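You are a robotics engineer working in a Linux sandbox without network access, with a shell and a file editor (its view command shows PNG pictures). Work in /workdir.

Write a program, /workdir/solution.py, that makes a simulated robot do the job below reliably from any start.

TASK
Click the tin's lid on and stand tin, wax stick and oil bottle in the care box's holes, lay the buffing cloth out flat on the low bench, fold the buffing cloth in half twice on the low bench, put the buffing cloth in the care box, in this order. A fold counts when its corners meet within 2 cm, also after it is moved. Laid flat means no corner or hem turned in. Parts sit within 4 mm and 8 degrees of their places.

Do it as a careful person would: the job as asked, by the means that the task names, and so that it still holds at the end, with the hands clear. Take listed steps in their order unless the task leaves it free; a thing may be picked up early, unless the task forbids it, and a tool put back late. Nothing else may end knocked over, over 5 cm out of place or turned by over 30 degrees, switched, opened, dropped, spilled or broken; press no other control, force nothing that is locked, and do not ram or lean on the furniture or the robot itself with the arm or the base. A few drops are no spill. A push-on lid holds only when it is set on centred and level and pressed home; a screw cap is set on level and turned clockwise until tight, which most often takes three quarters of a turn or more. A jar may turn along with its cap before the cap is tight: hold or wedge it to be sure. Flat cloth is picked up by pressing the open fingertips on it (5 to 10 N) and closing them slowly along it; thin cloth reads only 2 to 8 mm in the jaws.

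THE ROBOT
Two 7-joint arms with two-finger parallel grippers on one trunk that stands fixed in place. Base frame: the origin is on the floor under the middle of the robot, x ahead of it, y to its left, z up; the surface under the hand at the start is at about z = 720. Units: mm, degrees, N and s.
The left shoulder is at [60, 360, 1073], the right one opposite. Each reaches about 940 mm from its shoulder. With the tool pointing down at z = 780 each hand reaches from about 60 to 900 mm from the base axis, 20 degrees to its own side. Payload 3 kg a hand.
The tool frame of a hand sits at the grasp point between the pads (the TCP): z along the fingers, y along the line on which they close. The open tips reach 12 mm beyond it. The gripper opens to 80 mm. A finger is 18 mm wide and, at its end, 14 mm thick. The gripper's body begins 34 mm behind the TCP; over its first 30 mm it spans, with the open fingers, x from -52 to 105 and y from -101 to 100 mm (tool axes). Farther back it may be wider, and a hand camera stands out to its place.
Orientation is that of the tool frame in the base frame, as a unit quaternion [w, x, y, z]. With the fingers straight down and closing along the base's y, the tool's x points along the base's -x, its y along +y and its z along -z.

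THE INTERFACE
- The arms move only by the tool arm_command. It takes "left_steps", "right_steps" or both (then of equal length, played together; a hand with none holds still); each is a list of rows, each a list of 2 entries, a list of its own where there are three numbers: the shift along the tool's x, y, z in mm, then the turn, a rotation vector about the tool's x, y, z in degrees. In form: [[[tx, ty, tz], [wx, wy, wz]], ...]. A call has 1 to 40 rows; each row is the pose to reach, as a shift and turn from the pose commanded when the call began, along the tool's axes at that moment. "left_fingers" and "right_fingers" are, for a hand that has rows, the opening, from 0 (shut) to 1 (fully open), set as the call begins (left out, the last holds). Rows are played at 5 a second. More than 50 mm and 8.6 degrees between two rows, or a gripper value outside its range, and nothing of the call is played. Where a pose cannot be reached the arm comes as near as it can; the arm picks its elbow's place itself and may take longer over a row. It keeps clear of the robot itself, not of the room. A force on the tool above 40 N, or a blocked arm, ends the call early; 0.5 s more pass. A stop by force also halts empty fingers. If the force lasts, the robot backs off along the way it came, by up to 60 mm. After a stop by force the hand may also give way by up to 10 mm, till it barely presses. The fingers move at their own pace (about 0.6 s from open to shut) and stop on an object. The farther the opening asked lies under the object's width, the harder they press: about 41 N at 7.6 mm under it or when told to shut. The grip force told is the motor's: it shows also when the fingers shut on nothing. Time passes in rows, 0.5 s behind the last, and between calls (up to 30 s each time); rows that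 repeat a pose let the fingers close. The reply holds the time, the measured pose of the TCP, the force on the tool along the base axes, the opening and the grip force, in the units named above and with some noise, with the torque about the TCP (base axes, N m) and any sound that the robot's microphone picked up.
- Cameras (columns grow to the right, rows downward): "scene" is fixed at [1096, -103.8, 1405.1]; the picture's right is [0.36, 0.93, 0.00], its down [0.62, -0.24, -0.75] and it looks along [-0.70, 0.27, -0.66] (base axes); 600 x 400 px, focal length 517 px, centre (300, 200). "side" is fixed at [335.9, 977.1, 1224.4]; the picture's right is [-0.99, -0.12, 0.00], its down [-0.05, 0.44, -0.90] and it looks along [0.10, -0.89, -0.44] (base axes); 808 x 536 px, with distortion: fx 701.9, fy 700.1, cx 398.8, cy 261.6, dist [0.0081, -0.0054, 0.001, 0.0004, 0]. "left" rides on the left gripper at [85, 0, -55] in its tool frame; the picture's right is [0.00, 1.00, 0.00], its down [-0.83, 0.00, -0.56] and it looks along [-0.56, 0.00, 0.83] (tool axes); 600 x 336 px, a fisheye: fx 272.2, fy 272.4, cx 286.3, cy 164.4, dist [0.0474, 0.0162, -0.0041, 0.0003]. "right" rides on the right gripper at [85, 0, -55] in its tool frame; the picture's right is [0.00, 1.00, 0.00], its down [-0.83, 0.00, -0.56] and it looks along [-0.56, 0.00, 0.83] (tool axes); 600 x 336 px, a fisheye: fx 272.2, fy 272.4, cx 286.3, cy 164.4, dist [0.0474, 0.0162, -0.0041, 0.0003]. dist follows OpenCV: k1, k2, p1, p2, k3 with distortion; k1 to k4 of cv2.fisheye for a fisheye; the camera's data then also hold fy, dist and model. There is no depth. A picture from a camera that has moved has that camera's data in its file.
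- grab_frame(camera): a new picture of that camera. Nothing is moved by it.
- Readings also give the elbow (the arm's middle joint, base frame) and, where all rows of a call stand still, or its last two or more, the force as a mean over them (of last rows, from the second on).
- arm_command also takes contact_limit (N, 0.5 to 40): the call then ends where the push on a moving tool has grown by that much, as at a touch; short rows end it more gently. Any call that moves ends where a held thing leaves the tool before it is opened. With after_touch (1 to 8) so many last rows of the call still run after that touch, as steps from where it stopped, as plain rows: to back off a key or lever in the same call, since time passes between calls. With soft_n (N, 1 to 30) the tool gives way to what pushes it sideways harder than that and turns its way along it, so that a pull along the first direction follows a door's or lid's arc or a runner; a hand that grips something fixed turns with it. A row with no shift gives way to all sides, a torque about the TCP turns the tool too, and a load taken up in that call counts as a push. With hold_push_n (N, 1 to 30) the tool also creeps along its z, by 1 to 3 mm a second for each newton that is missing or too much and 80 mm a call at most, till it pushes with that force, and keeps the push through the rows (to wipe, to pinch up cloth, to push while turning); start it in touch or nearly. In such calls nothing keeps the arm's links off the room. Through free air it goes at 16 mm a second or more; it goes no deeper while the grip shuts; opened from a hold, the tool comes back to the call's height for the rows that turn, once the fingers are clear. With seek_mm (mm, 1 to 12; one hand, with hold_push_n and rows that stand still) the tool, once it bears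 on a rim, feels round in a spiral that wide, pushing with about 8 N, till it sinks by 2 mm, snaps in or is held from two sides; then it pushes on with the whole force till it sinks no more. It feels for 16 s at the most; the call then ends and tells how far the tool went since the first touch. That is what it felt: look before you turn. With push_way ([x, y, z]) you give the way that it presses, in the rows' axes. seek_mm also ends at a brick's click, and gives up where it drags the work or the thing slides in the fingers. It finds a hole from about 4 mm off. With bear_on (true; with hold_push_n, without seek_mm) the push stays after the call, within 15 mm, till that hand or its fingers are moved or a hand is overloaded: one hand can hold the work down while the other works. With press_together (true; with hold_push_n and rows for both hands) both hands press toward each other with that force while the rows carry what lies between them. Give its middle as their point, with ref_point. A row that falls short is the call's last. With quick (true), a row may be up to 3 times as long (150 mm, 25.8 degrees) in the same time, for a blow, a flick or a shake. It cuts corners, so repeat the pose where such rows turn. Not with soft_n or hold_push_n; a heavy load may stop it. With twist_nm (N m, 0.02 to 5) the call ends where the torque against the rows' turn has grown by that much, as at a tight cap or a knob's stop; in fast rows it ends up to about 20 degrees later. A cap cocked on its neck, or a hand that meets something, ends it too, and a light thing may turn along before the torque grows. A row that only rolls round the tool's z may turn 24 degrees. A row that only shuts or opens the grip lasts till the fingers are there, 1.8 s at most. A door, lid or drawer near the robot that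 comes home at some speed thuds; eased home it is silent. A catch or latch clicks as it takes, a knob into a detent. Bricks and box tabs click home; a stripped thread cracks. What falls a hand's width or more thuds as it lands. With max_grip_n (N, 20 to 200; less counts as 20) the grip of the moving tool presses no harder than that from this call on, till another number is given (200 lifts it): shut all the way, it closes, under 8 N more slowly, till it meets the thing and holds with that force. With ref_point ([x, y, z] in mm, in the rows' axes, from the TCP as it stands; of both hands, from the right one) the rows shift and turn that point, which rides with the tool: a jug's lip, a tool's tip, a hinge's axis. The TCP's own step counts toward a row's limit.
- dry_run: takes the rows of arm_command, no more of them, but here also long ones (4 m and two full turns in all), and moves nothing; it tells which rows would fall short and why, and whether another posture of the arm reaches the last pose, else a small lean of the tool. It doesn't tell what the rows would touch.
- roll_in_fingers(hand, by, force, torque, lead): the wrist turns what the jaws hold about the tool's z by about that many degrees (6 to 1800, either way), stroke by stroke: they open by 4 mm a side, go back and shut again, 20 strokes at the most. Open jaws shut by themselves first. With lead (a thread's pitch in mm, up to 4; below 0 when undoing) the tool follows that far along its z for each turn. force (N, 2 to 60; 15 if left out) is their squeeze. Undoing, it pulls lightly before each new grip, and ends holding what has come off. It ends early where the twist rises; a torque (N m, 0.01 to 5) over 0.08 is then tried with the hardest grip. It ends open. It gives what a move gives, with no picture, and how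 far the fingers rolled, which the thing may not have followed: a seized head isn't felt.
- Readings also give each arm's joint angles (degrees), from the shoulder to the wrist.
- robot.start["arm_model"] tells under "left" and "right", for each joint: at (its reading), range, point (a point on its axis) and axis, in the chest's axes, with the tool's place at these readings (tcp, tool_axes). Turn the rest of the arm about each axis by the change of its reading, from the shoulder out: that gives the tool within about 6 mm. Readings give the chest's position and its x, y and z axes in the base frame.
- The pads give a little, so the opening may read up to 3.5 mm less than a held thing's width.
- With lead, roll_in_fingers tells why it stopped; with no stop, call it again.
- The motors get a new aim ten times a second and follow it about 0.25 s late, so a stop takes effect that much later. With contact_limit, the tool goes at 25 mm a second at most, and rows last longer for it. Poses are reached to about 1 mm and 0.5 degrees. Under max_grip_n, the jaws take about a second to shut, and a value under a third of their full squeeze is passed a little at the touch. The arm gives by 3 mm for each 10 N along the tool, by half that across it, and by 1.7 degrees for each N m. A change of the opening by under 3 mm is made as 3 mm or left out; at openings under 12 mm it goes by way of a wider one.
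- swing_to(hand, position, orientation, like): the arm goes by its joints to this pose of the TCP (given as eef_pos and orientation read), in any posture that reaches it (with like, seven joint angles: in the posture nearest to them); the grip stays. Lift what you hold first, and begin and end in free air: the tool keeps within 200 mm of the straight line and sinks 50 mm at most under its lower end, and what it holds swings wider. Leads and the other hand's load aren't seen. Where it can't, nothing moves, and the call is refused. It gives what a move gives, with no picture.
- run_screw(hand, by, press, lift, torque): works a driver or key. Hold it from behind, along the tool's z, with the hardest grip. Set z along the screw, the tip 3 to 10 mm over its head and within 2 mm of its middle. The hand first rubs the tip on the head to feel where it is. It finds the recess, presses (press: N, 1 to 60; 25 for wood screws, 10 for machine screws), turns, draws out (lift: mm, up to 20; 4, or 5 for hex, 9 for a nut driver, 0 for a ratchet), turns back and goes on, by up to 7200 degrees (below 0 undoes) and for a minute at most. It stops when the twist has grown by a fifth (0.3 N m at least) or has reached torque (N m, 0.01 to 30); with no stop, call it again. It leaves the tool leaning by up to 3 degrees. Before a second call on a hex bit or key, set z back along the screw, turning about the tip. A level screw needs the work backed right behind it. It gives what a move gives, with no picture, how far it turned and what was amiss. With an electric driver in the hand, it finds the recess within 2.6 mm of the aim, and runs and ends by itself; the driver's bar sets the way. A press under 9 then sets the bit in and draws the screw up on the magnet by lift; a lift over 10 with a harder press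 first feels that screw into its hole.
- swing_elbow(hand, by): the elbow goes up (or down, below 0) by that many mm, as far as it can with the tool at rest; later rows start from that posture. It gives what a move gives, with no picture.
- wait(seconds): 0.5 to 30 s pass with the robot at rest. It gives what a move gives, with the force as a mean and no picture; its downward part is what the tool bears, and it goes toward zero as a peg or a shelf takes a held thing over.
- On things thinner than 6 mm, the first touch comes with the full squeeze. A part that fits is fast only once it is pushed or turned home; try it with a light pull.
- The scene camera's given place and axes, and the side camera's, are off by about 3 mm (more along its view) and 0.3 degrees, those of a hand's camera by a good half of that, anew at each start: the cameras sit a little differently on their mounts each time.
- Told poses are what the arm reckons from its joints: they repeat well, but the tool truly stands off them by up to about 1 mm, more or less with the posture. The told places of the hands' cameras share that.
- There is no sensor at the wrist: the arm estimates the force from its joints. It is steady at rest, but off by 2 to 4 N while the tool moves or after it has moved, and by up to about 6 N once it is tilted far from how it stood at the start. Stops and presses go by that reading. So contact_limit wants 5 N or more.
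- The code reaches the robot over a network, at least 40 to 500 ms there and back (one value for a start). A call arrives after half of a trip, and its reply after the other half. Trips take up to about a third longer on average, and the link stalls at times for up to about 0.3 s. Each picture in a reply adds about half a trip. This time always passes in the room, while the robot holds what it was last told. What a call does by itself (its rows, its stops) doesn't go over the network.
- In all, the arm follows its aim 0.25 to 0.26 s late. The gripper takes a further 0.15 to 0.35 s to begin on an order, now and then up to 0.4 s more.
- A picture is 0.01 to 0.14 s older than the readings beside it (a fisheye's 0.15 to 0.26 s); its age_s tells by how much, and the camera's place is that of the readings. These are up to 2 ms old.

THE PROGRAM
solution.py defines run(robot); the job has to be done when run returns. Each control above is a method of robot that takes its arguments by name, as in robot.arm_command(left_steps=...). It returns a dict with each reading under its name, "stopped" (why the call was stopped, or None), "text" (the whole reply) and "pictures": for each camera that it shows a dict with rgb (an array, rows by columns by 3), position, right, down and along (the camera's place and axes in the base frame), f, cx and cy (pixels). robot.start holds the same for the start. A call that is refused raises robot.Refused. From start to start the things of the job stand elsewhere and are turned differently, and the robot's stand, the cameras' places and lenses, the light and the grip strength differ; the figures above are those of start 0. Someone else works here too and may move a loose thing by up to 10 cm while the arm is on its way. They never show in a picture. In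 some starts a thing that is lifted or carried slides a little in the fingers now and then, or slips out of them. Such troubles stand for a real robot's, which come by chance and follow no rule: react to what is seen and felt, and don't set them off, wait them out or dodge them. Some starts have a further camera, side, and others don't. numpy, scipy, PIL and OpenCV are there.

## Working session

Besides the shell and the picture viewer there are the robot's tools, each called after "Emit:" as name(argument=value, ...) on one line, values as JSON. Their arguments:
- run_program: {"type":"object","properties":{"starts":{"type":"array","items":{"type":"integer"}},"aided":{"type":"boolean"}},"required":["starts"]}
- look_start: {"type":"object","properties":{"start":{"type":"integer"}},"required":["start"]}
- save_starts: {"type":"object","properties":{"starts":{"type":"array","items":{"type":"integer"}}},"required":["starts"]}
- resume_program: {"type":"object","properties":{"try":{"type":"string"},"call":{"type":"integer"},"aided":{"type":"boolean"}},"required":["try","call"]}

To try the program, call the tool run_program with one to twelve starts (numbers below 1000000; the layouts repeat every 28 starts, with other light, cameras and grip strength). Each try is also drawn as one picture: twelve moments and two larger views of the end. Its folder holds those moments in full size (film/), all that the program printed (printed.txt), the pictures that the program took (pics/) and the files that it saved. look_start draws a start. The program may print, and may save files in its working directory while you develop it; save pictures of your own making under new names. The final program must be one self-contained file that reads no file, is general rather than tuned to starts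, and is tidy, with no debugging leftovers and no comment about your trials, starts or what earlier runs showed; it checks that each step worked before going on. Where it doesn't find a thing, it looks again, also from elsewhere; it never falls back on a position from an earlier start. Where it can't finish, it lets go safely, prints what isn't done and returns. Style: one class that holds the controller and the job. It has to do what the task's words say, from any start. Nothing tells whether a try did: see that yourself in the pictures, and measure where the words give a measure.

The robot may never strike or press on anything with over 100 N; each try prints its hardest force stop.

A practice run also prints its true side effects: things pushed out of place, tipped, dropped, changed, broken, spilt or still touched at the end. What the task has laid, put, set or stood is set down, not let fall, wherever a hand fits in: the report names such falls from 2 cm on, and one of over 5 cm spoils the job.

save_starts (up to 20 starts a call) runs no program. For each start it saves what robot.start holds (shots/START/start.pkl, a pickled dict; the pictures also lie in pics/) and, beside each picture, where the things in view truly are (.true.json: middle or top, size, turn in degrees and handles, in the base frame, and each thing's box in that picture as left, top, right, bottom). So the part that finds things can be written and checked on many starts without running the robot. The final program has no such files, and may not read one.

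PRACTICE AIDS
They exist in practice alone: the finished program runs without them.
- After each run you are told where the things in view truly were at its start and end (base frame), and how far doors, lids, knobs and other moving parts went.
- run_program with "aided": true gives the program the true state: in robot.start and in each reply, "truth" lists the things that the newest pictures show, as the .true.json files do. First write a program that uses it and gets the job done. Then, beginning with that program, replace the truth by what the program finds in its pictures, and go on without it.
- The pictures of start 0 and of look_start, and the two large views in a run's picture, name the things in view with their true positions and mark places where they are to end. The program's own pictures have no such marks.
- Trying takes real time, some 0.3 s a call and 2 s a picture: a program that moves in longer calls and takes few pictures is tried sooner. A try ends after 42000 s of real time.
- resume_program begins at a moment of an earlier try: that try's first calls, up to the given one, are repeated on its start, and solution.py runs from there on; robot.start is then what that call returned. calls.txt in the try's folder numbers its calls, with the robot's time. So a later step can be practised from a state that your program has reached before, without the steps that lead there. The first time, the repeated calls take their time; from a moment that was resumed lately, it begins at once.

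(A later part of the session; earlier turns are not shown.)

View /workdir/dev/m.png

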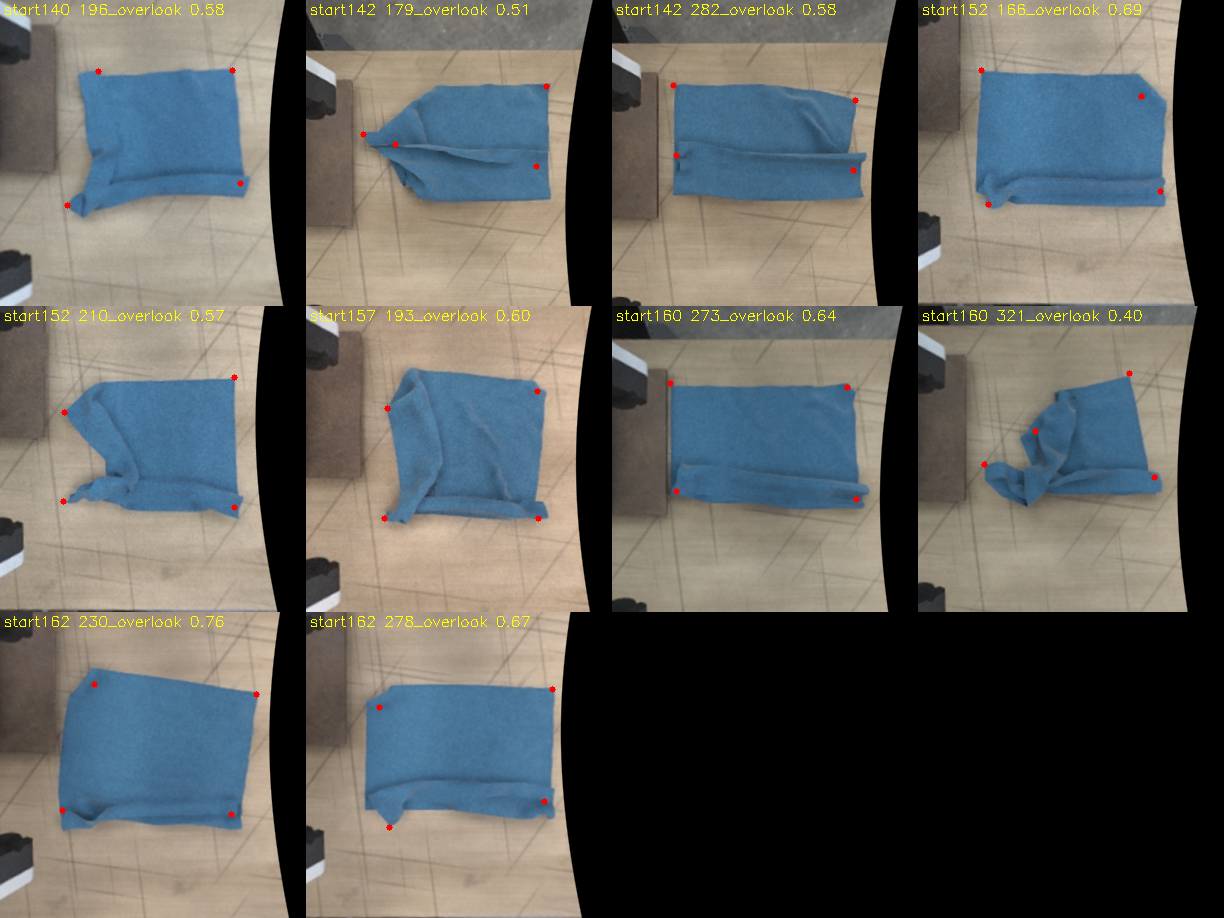

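```bash
cd /workdir; sed -n 1,94p src/g_rigid.py; grep -n "def " src/g_rigid.py | tail -22; grep -h "    span" runs/015*/log.txt | tr -d '\n'; echo; grep -n "def prepare" -A32 src/d_see.py; grep -n "def evidence" -A10 src/d_see.py
```

```text
    # ---------------------------------------------------------------- finding the box and the things

    def in_box(self, x, y, z):
        return self.box.middle + self.box.axes @ (x, y, z)

    def seat(self, name):
        return self.in_box(*HOLES[name][:2], FLOOR + height(name) / 2)

    def in_hole(self, name, pose):
        return name in HOLES and tilt(pose) < 1 and np.linalg.norm(pose.middle - self.seat(name)) < 5

    def find_box(self):
        """Finds the box, and how far the left camera sits off its told place; tells whether the box has been moved."""
        self.park('right')
        old = self.box
        stowed = [name for name, pose in self.things.items() if self.in_hole(name, pose)]
        targets = [(540, 60), (540, -120), (560, 240), (660, 60), (440, 0)]
        for target in [None, old.middle + (30, 80, 0), *targets] if old else targets:
            box = old if target is None else spot_box(self.overlook(at(target, INSERT), 440, 180))
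            if not box:
                continue
            over = box.middle + box.axes @ (5, 116, INSERT + 150 + (60 if self.load else 0))
            box, error, contrast = fit_box([self.look('left', (over, tool(side))) for side in (235, 145, 55)], box)
            log('box', box.middle.round(1), round(azimuth(box.axes[:, 0]), 1), 'camera', error.round(1), 'contrast %.2f' % contrast)  #D
            if contrast > 0.5:
                self.box = box
                self.bench = at(box.middle, BENCH) if old is None else self.bench
                self.camera_error['left'] += error
                self.things.update({name: SimpleNamespace(middle=self.seat(name), axes=box.axes) for name in stowed})
                return old is None or np.linalg.norm(box.middle - old.middle) > 5
        raise RuntimeError('the care box was not found')

    def box_in_place(self, picture):
        box, _, contrast = fit_box([picture], self.box)
        shift = box.middle + 116 * box.axes[:, 1] - self.in_box(0, 116, 0)
        log('    box check', shift.round(1), 'contrast %.2f' % contrast)  #D
        return contrast > 0.3 and np.linalg.norm(shift) < 5

    def survey(self, names, around=None):
        """Looks for things from three sides: all over the board and the bench, or close round a point."""
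        self.rise('left', 880)
        self.unwind('left')
        if around is None:
            views = [(self.in_box(-20, 200, BOARD), 320, 90, 30), (self.in_box(0, 200, BOARD), 320, 180, 30),
                     (self.in_box(50, 150, BOARD), 430, 180, 0)]
        else:
            views = [(around, 260, 80, 15), (around, 260, 190, 15), (around, 280, 135, -10),
                     (around, 300, 180, 35), (around, 300, 120, 35)]
        poses = [pose for pose in (self.viewpoint(*view) for view in views) if at_ease('left', pose)][:3]
        pictures = [self.look('left', pose) for pose in poses if self.can_follow('left', [pose])][::-1]
        for name in names:
            self.things.pop(name, None)
        for name in sorted(names, key=list(PROFILES).index):
            pose = search(name, pictures, self.box, self.things) if len(pictures) > 1 else None
            dev_thing(self, name, pose, 'survey')  #D
            if pose and pose.match > (0.5 if name == 'lid' else 0.08):
                self.things[name] = pose

    def find(self, name):
        """Makes sure that a thing's place is known; unless it stands upright, it is looked at from close by."""
        for around in (None, self.in_box(-60, 330, BOARD), self.in_box(200, 200, BOARD), self.in_box(0, 0, BOARD)):
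            if name not in self.things:
                self.survey([name], around)
        if name in self.things and tilt(self.things[name]) > 1:
            self.survey([name], self.things[name].middle)
        if name not in self.things:
            raise RuntimeError(f'the {name} was not found')
        return self.things[name]

    def confirm(self, name, picture):
        """Refits a thing in a close picture, and tells how far it moved; forgets it if it is no longer there."""
        old = self.things.pop(name)
        middle, spread = old.middle, np.array([4, 4, 0, 0, 0, 8])
        if tilt(old) < 1:
            middle = at(middle, terrain(self.box, outside(name, old)).max() + height(name) / 2)
        above = RIM - 4 if self.in_hole(name, old) else 0
        pose = climb(matcher(name, [picture], 4, self.things, above=above), middle, old.axes, spread)
        pose = climb(matcher(name, [picture], 1.5, self.things, above=above), pose.middle, pose.axes, spread / 4, 8, 30)
        dev_thing(self, name, pose, 'confirm')  #D
        if pose.match < (0.6 if name == 'lid' else 0.15):
            raise RuntimeError(f'the {name} is no longer in its place')
        self.things[name] = pose
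        return np.linalg.norm(pose.middle - old.middle)

    def obstacles(self, name, pose, ground):
        """Points of what stands round a pose, but for the named thing and the ground that it rests on."""
        points = grid(pose[0] - 250, pose[0] + 250, 0, 3).reshape(-1, 3)
        points[:, 2] = terrain(self.box, points)
        level = points[:, 2] <= ground + 1
        points[level & (np.linalg.norm(points[:, :2] - pose[0][:2], axis=1) < 75), 2] -= 10
        keep = ~level | (np.arange(len(points)) % 7 == 0)
        return np.vstack([points[keep]] + [outside(other, p) for other, p in self.things.items() if other != name])

60:    def find(self, name):
71:    def confirm(self, name, picture):
86:    def obstacles(self, name, pose, ground):
95:    def choose(self, hand, name, poses, width, ground, before=(), enough=8):
107:    def grip_poses(self, name, lean=0):
119:    def ground_under(self, name):
122:    def pick(self, hand, name, grip):
146:    def holding_at(self, middle, axes):
150:    def carry(self, pose, over=0):
161:    def release(self, spare=20):
167:    def set_down(self, pose):
176:    def free_spots(self, name):
183:    def resting_poses(self, name, grip, lean, sides):
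197:    def stand_up(self, name):
222:    def standing(self, name, firmly=False):
233:    def take(self, name):
241:    def put_aside(self):
254:    def over_tin(self, axes):
259:    def press_lid(self, home):
276:    def close_tin(self):
299:    def over_hole(self, name):
312:    def stow(self, name):
    span 305    span 314    span 322    span 314    span 313    span 327    span 313    span 329    span 330    span 307    span 278    span 311    span 319    span 291    span 326
19:def prepare(picture, white, pose, opening, load=None):
20-    """The picture with its tints, and with a mask of the pixels that the hand and its load do not cover."""
21-    clear = np.zeros(picture['rgb'].shape[:2], np.float32)
22-    clear[2:-25, 2:-2] = 1
23-    covers = [[(x, side * (opening / 2 + y), z) for x in (-10, 10)
24-               for y, z in ((0, 12), (13, 12), (0, -8), (28, -22), (28, -34), (12, -34))] for side in (-1, 1)]
25-    for points in covers + ([outside(load.name, load)] if load else []):
26-        hull = cv2.convexHull(project(picture, np.array(points) @ pose[1].T + pose[0]).round().astype(np.int32))
27-        cv2.fillConvexPoly(clear, hull, 0)
28-        cv2.polylines(clear, [hull], True, 0, 13)
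29-    return dict(picture, clear=clear, tint=tint(picture['rgb']) - white)
30-
31-
32-def evidence(picture, colour):
33-    """From -1 (no) to 1 (yes) for each pixel: has it this colour? Greys are common, so they count for less."""
34-    if colour not in picture:
35-        u, v = picture['tint'][..., 0], picture['tint'][..., 1]
36-        if colour in ('grey', 'mirror'):
37-            doubt = np.clip(-0.5 * (u + 0.025), -0.012, 0.012) if colour == 'grey' else 0
38-            margin = np.minimum(0.24 - np.hypot(u + 0.07, v - 0.07), doubt)
39-        else:
40-            hue, tolerance, least = COLOURS[colour]
41-            saturation = np.hypot(u, v)
42-            off = np.abs(wrap(np.degrees(np.arctan2(v, u)) - hue))
43-            margin = np.minimum(saturation - least, np.radians(tolerance - off) * saturation)
44-        picture[colour] = (np.clip(margin / 0.04, -1, 1) * picture['clear']).astype(np.float32)
45-    return picture[colour]
46-
47-
48-@lru_cache(maxsize=None)
49-def surface(name, step):
50-    """Points on a thing, about its middle, with their normals (as long as their areas) and colours."""
51-    points, normals, colours = [], [], []
32:def evidence(picture, colour):
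33-    """From -1 (no) to 1 (yes) for each pixel: has it this colour? Greys are common, so they count for less."""
34-    if colour not in picture:
35-        u, v = picture['tint'][..., 0], picture['tint'][..., 1]
36-        if colour in ('grey', 'mirror'):
37-            doubt = np.clip(-0.5 * (u + 0.025), -0.012, 0.012) if colour == 'grey' else 0
38-            margin = np.minimum(0.24 - np.hypot(u + 0.07, v - 0.07), doubt)
39-        else:
40-            hue, tolerance, least = COLOURS[colour]
41-            saturation = np.hypot(u, v)
42-            off = np.abs(wrap(np.degrees(np.arctan2(v, u)) - hue))
```

```bash
cd /workdir; sed -n 119,175p src/g_rigid.py; sed -n 252,340p src/g_rigid.py; cat dev/fake2.py | sed -n 1,86p | cut -c1-220
```

```text
    def ground_under(self, name):
        return terrain(self.box, outside(name, self.things[name])).min()

    def pick(self, hand, name, grip):
        """Takes a thing by the given pose, which follows the thing if a last look shows it a little elsewhere."""
        width = 2 * radius(name)
        self.rise(hand, 865)
        hover = raised(grip, max(outside(name, self.things[name])[:, 2].max() + 45 - grip[0][2], 60))
        self.move({hand: (at(grip[0], max(hover[0][2], 865)), grip[1])}, {hand: hover}, rest=2, fingers={hand: 80})
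        old = self.things[name]
        if self.confirm(name, self.picture(hand)) > 12:
            raise RuntimeError(f'the {name} has been moved')
        thing = self.things[name]
        spin = thing.axes @ old.axes.T if name == 'stick' or tilt(thing) > 1 else np.eye(3)
        grip = thing.middle + spin @ (grip[0] - old.middle), spin @ grip[1]
        self.settle(hand, raised(grip, 32), fingers={hand: min(width + 18, 80)})
        if self.move({hand: grip}, step=8, contact_limit=8):
            self.things.pop(name)
            raise RuntimeError(f'the fingers met something on the way to the {name}')
        self.stay([hand], 3, 0)
        del self.things[name]
        if abs(self.opening(hand) - width + 1) > 5:
            raise RuntimeError(f'the {name} is not in the fingers')
        position, axes = self.pose(hand)
        middle = (thing.middle - position) @ axes * (1, 0, 1)
        self.load = SimpleNamespace(name=name, hand=hand, middle=middle, axes=axes.T @ thing.axes)

    def holding_at(self, middle, axes):
        """The hand's pose, turned as given, that puts the middle of its load at a point."""
        return middle - axes @ self.load.middle, axes

    def carry(self, pose, over=0):
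        """Carries the load to a pose, clear of what stands on the way."""
        hand, name = self.load.hand, self.load.name
        start = self.aim[hand]
        way = np.linspace(start[0], pose[0], 20)
        tops = [outside(other, thing)[:, 2].max() for other, thing in self.things.items()
                if np.linalg.norm(way[:, :2] - thing.middle[:2], axis=1).min() < 85]
        z = max(max([RIM, *tops]) + 14 + GRIP_HEIGHT[name], 820, start[0][2] + over)
        self.move({hand: (at(start[0], z), start[1])}, {hand: (at(pose[0], max(z, pose[0][2])), pose[1])},
                  {hand: pose}, step=30, rest=2)

    def release(self, spare=20):
        hand, self.load = self.load.hand, None
        self.stay([hand], 2, min(self.opening(hand) + spare, 80))
        position, axes = self.aim[hand]
        self.move({hand: (position - 35 * axes[:, 2], axes)}, step=12)

    def set_down(self, pose):
        """Sets the load down at a pose, by touch, and lets go."""
        hand, name = self.load.hand, self.load.name
        self.carry(raised(pose, 15))
        self.move({hand: raised(pose, -12)}, step=4, contact_limit=6)
        position, axes = self.pose(hand)
        self.things[name] = SimpleNamespace(middle=position + axes @ self.load.middle, axes=axes @ self.load.axes)
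        self.release()

    # ---------------------------------------------------------------- lid, tin, wax stick and bottle

    def over_tin(self, axes):
        """The hand's pose, turned as given, with the lid in it home on the tin."""
        rise = height('tin') - height('open tin') / 2 - height('lid') / 2
        return self.holding_at(self.things['open tin'].middle + rise * UP, axes)

    def press_lid(self, home):
        """Sets the lid on, feels for the rim if it sits high, and presses; tells whether it clicked."""
        self.settle('left', raised(home, 16))
        self.sounds = ''
        self.move({'left': raised(home, -6)}, step=3, contact_limit=6)
        log('   lid touch', (self.pose('left')[0] - home[0]).round(1))  #D
        touch = self.pose('left')[0][2]
        if touch > home[0][2] + 4:
            self.stay(['left'], 3, hold_push_n=10, seek_mm=4)
            log('   lid seek', (self.pose('left')[0] - home[0]).round(1))  #D
        if 'snap' not in self.sounds and self.pose('left')[0][2] < max(home[0][2] + 6.5, touch - 4):
            self.stay(['left'], 8, hold_push_n=30)
            if 'snap' not in self.sounds:
                self.move({'left': raised(self.aim['left'], -16)}, step=1, contact_limit=40)
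        log('   lid pressed', (self.pose('left')[0] - home[0]).round(1), self.sounds)  #D
        return 'snap' in self.sounds

    def close_tin(self):
        """Clicks the lid on, and is left holding the shut tin by it."""
        self.standing('open tin', firmly=True)
        self.standing('lid')
        self.take('lid')
        side = azimuth(self.aim['left'][1][:, 0])
        sides = sorted(np.arange(45, 300, 15.0), key=lambda s: abs(wrap(s - side)))
        home = self.choose('left', 'open tin', [self.over_tin(tool(s)) for s in sides], 70, BOARD)
        if home is None:
            raise RuntimeError('the lid cannot be brought over the tin')
        for shift in (0, 2.5, -2.5):
            self.carry(raised(home, 70))
            if self.confirm('open tin', self.picture('left')) > 12:
                raise RuntimeError('the tin has been moved')
            home = self.over_tin(home[1])
            if self.press_lid((home[0] + shift * home[1][:, 0], home[1])):
                position, axes = self.pose('left')
                self.load.name, self.lid_on = 'tin', True
                self.load.middle = (self.things.pop('open tin').middle + 2 * UP - position) @ axes * (1, 0, 1)
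                self.load.middle[2] = GRIP_HEIGHT['tin'] - height('tin') / 2
                return self.move({'left': raised(self.aim['left'], 30)})
        raise RuntimeError('the lid did not click')

    def over_hole(self, name):
        """The hand's pose with its load in the hole."""
        axes = self.aim['left'][1]
        if name == 'stick':
            spins = wrap(azimuth(self.box.axes[:, 0]) - azimuth((axes @ self.load.axes)[:, 0]) + np.arange(0, 360, 90))
        else:
            spins = np.arange(-180, 180, 6.0)
        poses = [self.holding_at(self.seat(name), turn(UP, spin) @ axes) for spin in sorted(spins, key=abs)]
        home = self.choose('left', name, poses, self.opening('left') + 7, FLOOR, enough=3)
        if home is None:
            raise RuntimeError(f'the {name} cannot be brought over its hole')
        return home

    def stow(self, name):
        """Stands a thing in its hole."""
        if not self.load:
            if self.in_hole(name, self.find(name)):
                return
            self.standing(name)
            self.take(name)
        home, depth = self.over_hole(name), INSERT - FLOOR
        self.carry(raised(home, depth + 30))
        if not self.box_in_place(self.picture('left')):
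            self.rise('left', 950)
            self.take_stock()
            home = self.over_hole(name)
            self.carry(raised(home, depth + 30))
        self.settle('left', raised(home, depth + 6))
        self.move({'left': raised(home, -6)}, step=3, contact_limit=6)
        log('   insert', name, (self.pose('left')[0] - home[0]).round(1))  #D
        if self.pose('left')[0][2] > home[0][2] + 5:
            self.stay(['left'], 3, hold_push_n=8, seek_mm=4)
            log('   seek', name, (self.pose('left')[0] - home[0]).round(1))  #D
        if self.pose('left')[0][2] > home[0][2] + 10:
            raise RuntimeError(f'the {name} did not go into its hole')
        self.things[name] = SimpleNamespace(middle=self.seat(name), axes=self.box.axes)
        self.release(7)
        self.move({'left': raised(home, 70)}, rest=2, fingers={'left': 80})
        self.confirm(name, self.picture('left'))
        if not self.in_hole(name, self.things[name]):
            del self.things[name]
            raise RuntimeError(f'the {name} does not stand in its hole')
import sys,pickle,json,glob,copy,os; sys.path[:0]=['/workdir','/workdir/dev']
import numpy as np
from kin import L,Rr,Rot
import solution as S
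from types import SimpleNamespace as NS
AZ={2:95,7:90,12:90,19:178,22:180,24:90,4:92,23:205,3:-172,20:172}
class Fake:
    class Refused(Exception): pass
    def __init__(s,n):
        s.start=pickle.load(open(f'/workdir/shots/{n}/start.pkl','rb')); th={}
        for f in glob.glob(f'/workdir/shots/{n}/pics/*.true.json'):
            for t in json.load(open(f))['things']:
                if 'centre' in t: th[t['name']]=t
        s.th=th; s.start['truth']=list(th.values())
        s.obj={}
        for k in ('open tin','lid','stick','bottle'):
            t=th[S.TRUE[k]]; s.obj[k]=NS(middle=np.array(t['centre']),axes=S.turn(S.UP,AZ[n])@S.turn((0,1,0),t['tilt']) if t['tilt'] else S.turn(S.UP,t['yaw']),match=0.9,score=1)
        s.box=NS(middle=S.at(th['care box']['centre'],0),axes=np.eye(3))
        S.spot_box=lambda p:s.box; S.fit_box=lambda v,b:(s.box,np.zeros(2),.8)
        S.search=lambda name,*a:copy.deepcopy(s.obj.get(name)); S.matcher=lambda name,*a,**k:name; S.climb=lambda name,*a,**k:copy.deepcopy(s.obj[name])
        S.dev_picture=lambda *a:None
        s.arm={'left':L,'right':Rr}; s.q={h:np.array(s.start[h+'_joint angles']) for h in s.arm}
        s.c={h:s.arm[h].fk(s.q[h])[:2] for h in s.arm}; s.t=0; s.op={h:80 for h in s.arm}; s.held={}
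    def reply(s,stopped=None):
        r={k:v for k,v in s.start.items() if k!='arm_model'}; r['heard']='snap' if 'tin' in s.obj else None; r['clock']=round(s.t,1); r['pictures']={}; r['stopped']=stopped
        for h in s.arm:
            p,R,_,_=s.arm[h].fk(s.q[h]); x,y,z,w=Rot.from_matrix(R).as_quat()
            r[h+'_eef_pos']=p.tolist(); r[h+'_orientation']=[w,x,y,z]; r[h+'_joint angles']=s.q[h].tolist(); r[h+'_opening']=s.op[h]
        return r
    def arm_command(s,**k):
        stop=None; short={}
        for h in s.arm:
            if h+'_fingers' in k:
                w=80*k[h+'_fingers']
                if w==0:
                    s.op[h]=s.op[h] if h in s.held else 2
                    for n,o in s.obj.items():
                        if np.linalg.norm(o.middle-s.c[h][0])<35 and h not in s.held:
                            s.held[h]=(n,(o.middle-s.c[h][0])@s.c[h][1],s.c[h][1].T@o.axes); s.op[h]=2*S.radius(n)-1
                else:
                    s.op[h]=w
                    if h in s.held:
                        o=s.obj[s.held.pop(h)[0]]
                        if S.tilt(o)<40: o.axes=S.turn(S.UP,S.azimuth(o.axes[:,0]))
            if h+'_steps' in k:
                p0,R0=s.c[h]; rows=k[h+'_steps']; assert len(rows)<=40; prev=(p0,R0)
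                for t,w in rows:
                    p=p0+R0@np.array(t); R=R0@Rot.from_rotvec(w,degrees=True).as_matrix()
                    assert np.linalg.norm(p-prev[0])<=(150 if k.get("quick") else 50.01) and S.angle_between(R,prev[1])<=8.6,(np.linalg.norm(p-prev[0]),S.angle_between(R,prev[1]))
                    prev=(p,R); s.q[h],e,a=s.arm[h].ik(p,R,s.q[h],it=25); s.c[h]=s.arm[h].fk(s.q[h])[:2]
                    if e+3*a>4: print('short',h,round(e+3*a),p.round(),s.q[h].round()); short={h+' hand out of reach':1}; break
                    if h in s.held:
                        n,m,a=s.held[h]; o=s.obj[n]; o.middle=p+R@m; o.axes=R@a; X=S.outside(n,o)
                        if 'contact_limit' in k:
                            if n=='lid' and o.middle[2]<s.obj['open tin'].middle[2]+16:
                                s.obj['tin']=s.obj.pop('open tin'); del s.obj['lid']; s.held[h]=('tin',m+(0,0,12),a); stop='touch'; break
                            if (X[:,2]-S.terrain(s.box,X)).min()<0.5: stop='touch'; break
        s.t+=len(rows)/5+0.7
        return dict(s.reply(stop),**short)
    def dry_run(s,**k):
        for h in s.arm:
            if h+'_steps' in k:
                p0,R0=s.c[h]; q=s.q[h]; assert len(k[h+'_steps'])<=40
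                for i,(t,w) in enumerate(k[h+'_steps']):
                    p=p0+R0@np.array(t); R=R0@Rot.from_rotvec(w,degrees=True).as_matrix()
                    q,e,a=s.arm[h].ik(p,R,q,it=30)
                    if e+3*a>2: return {h+' hand would fall short':f'row {i} {e:.0f} {a:.0f} {q.round()}'}
        return {}
    def swing_to(s,hand,position,orientation,like):
        w,x,y,z=orientation; s.q[hand],e,a=s.arm[hand].ik(np.array(position),Rot.from_quat([x,y,z,w]).as_matrix(),like); assert e<1
        s.c[hand]=s.arm[hand].fk(s.q[hand])[:2]; s.t+=2.5; return s.reply()
    def swing_elbow(s,hand,by):
        q=s.q[hand].copy()
        for k in range(12):
            q2=q.copy(); q2[2]-=np.clip(q[2],-6,6); q2[0]+=np.clip(q[2],-6,6)*0.5; q2,e,a=s.arm[hand].ik(*s.c[hand],q2,it=25)
            if e+3*a<1: q=q2
        s.q[hand]=q; s.t+=2; return s.reply()
    def grab_frame(s,camera):
        s.t+=0.3
        return {'pictures':{camera:dict(s.start['pictures'][camera])},'truth':s.start['truth']}
if __name__=='__main__':
    os.chdir('/workdir/dev/tmp')
    for n in map(int,sys.argv[1:]):
        open('log.txt','w').close(); f=Fake(n); S.run(f); os.rename('log.txt',f'log{n}.txt')
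        print(n,'t %.0f'%f.t,{k:(o.middle-f.box.middle).round().astype(int).tolist() for k,o in f.obj.items()},'dry fails',open(f'log{n}.txt').read().count('FAIL'))
        os.system(f'grep -A6 ERROR log{n}.txt | cut -c1-200')
```

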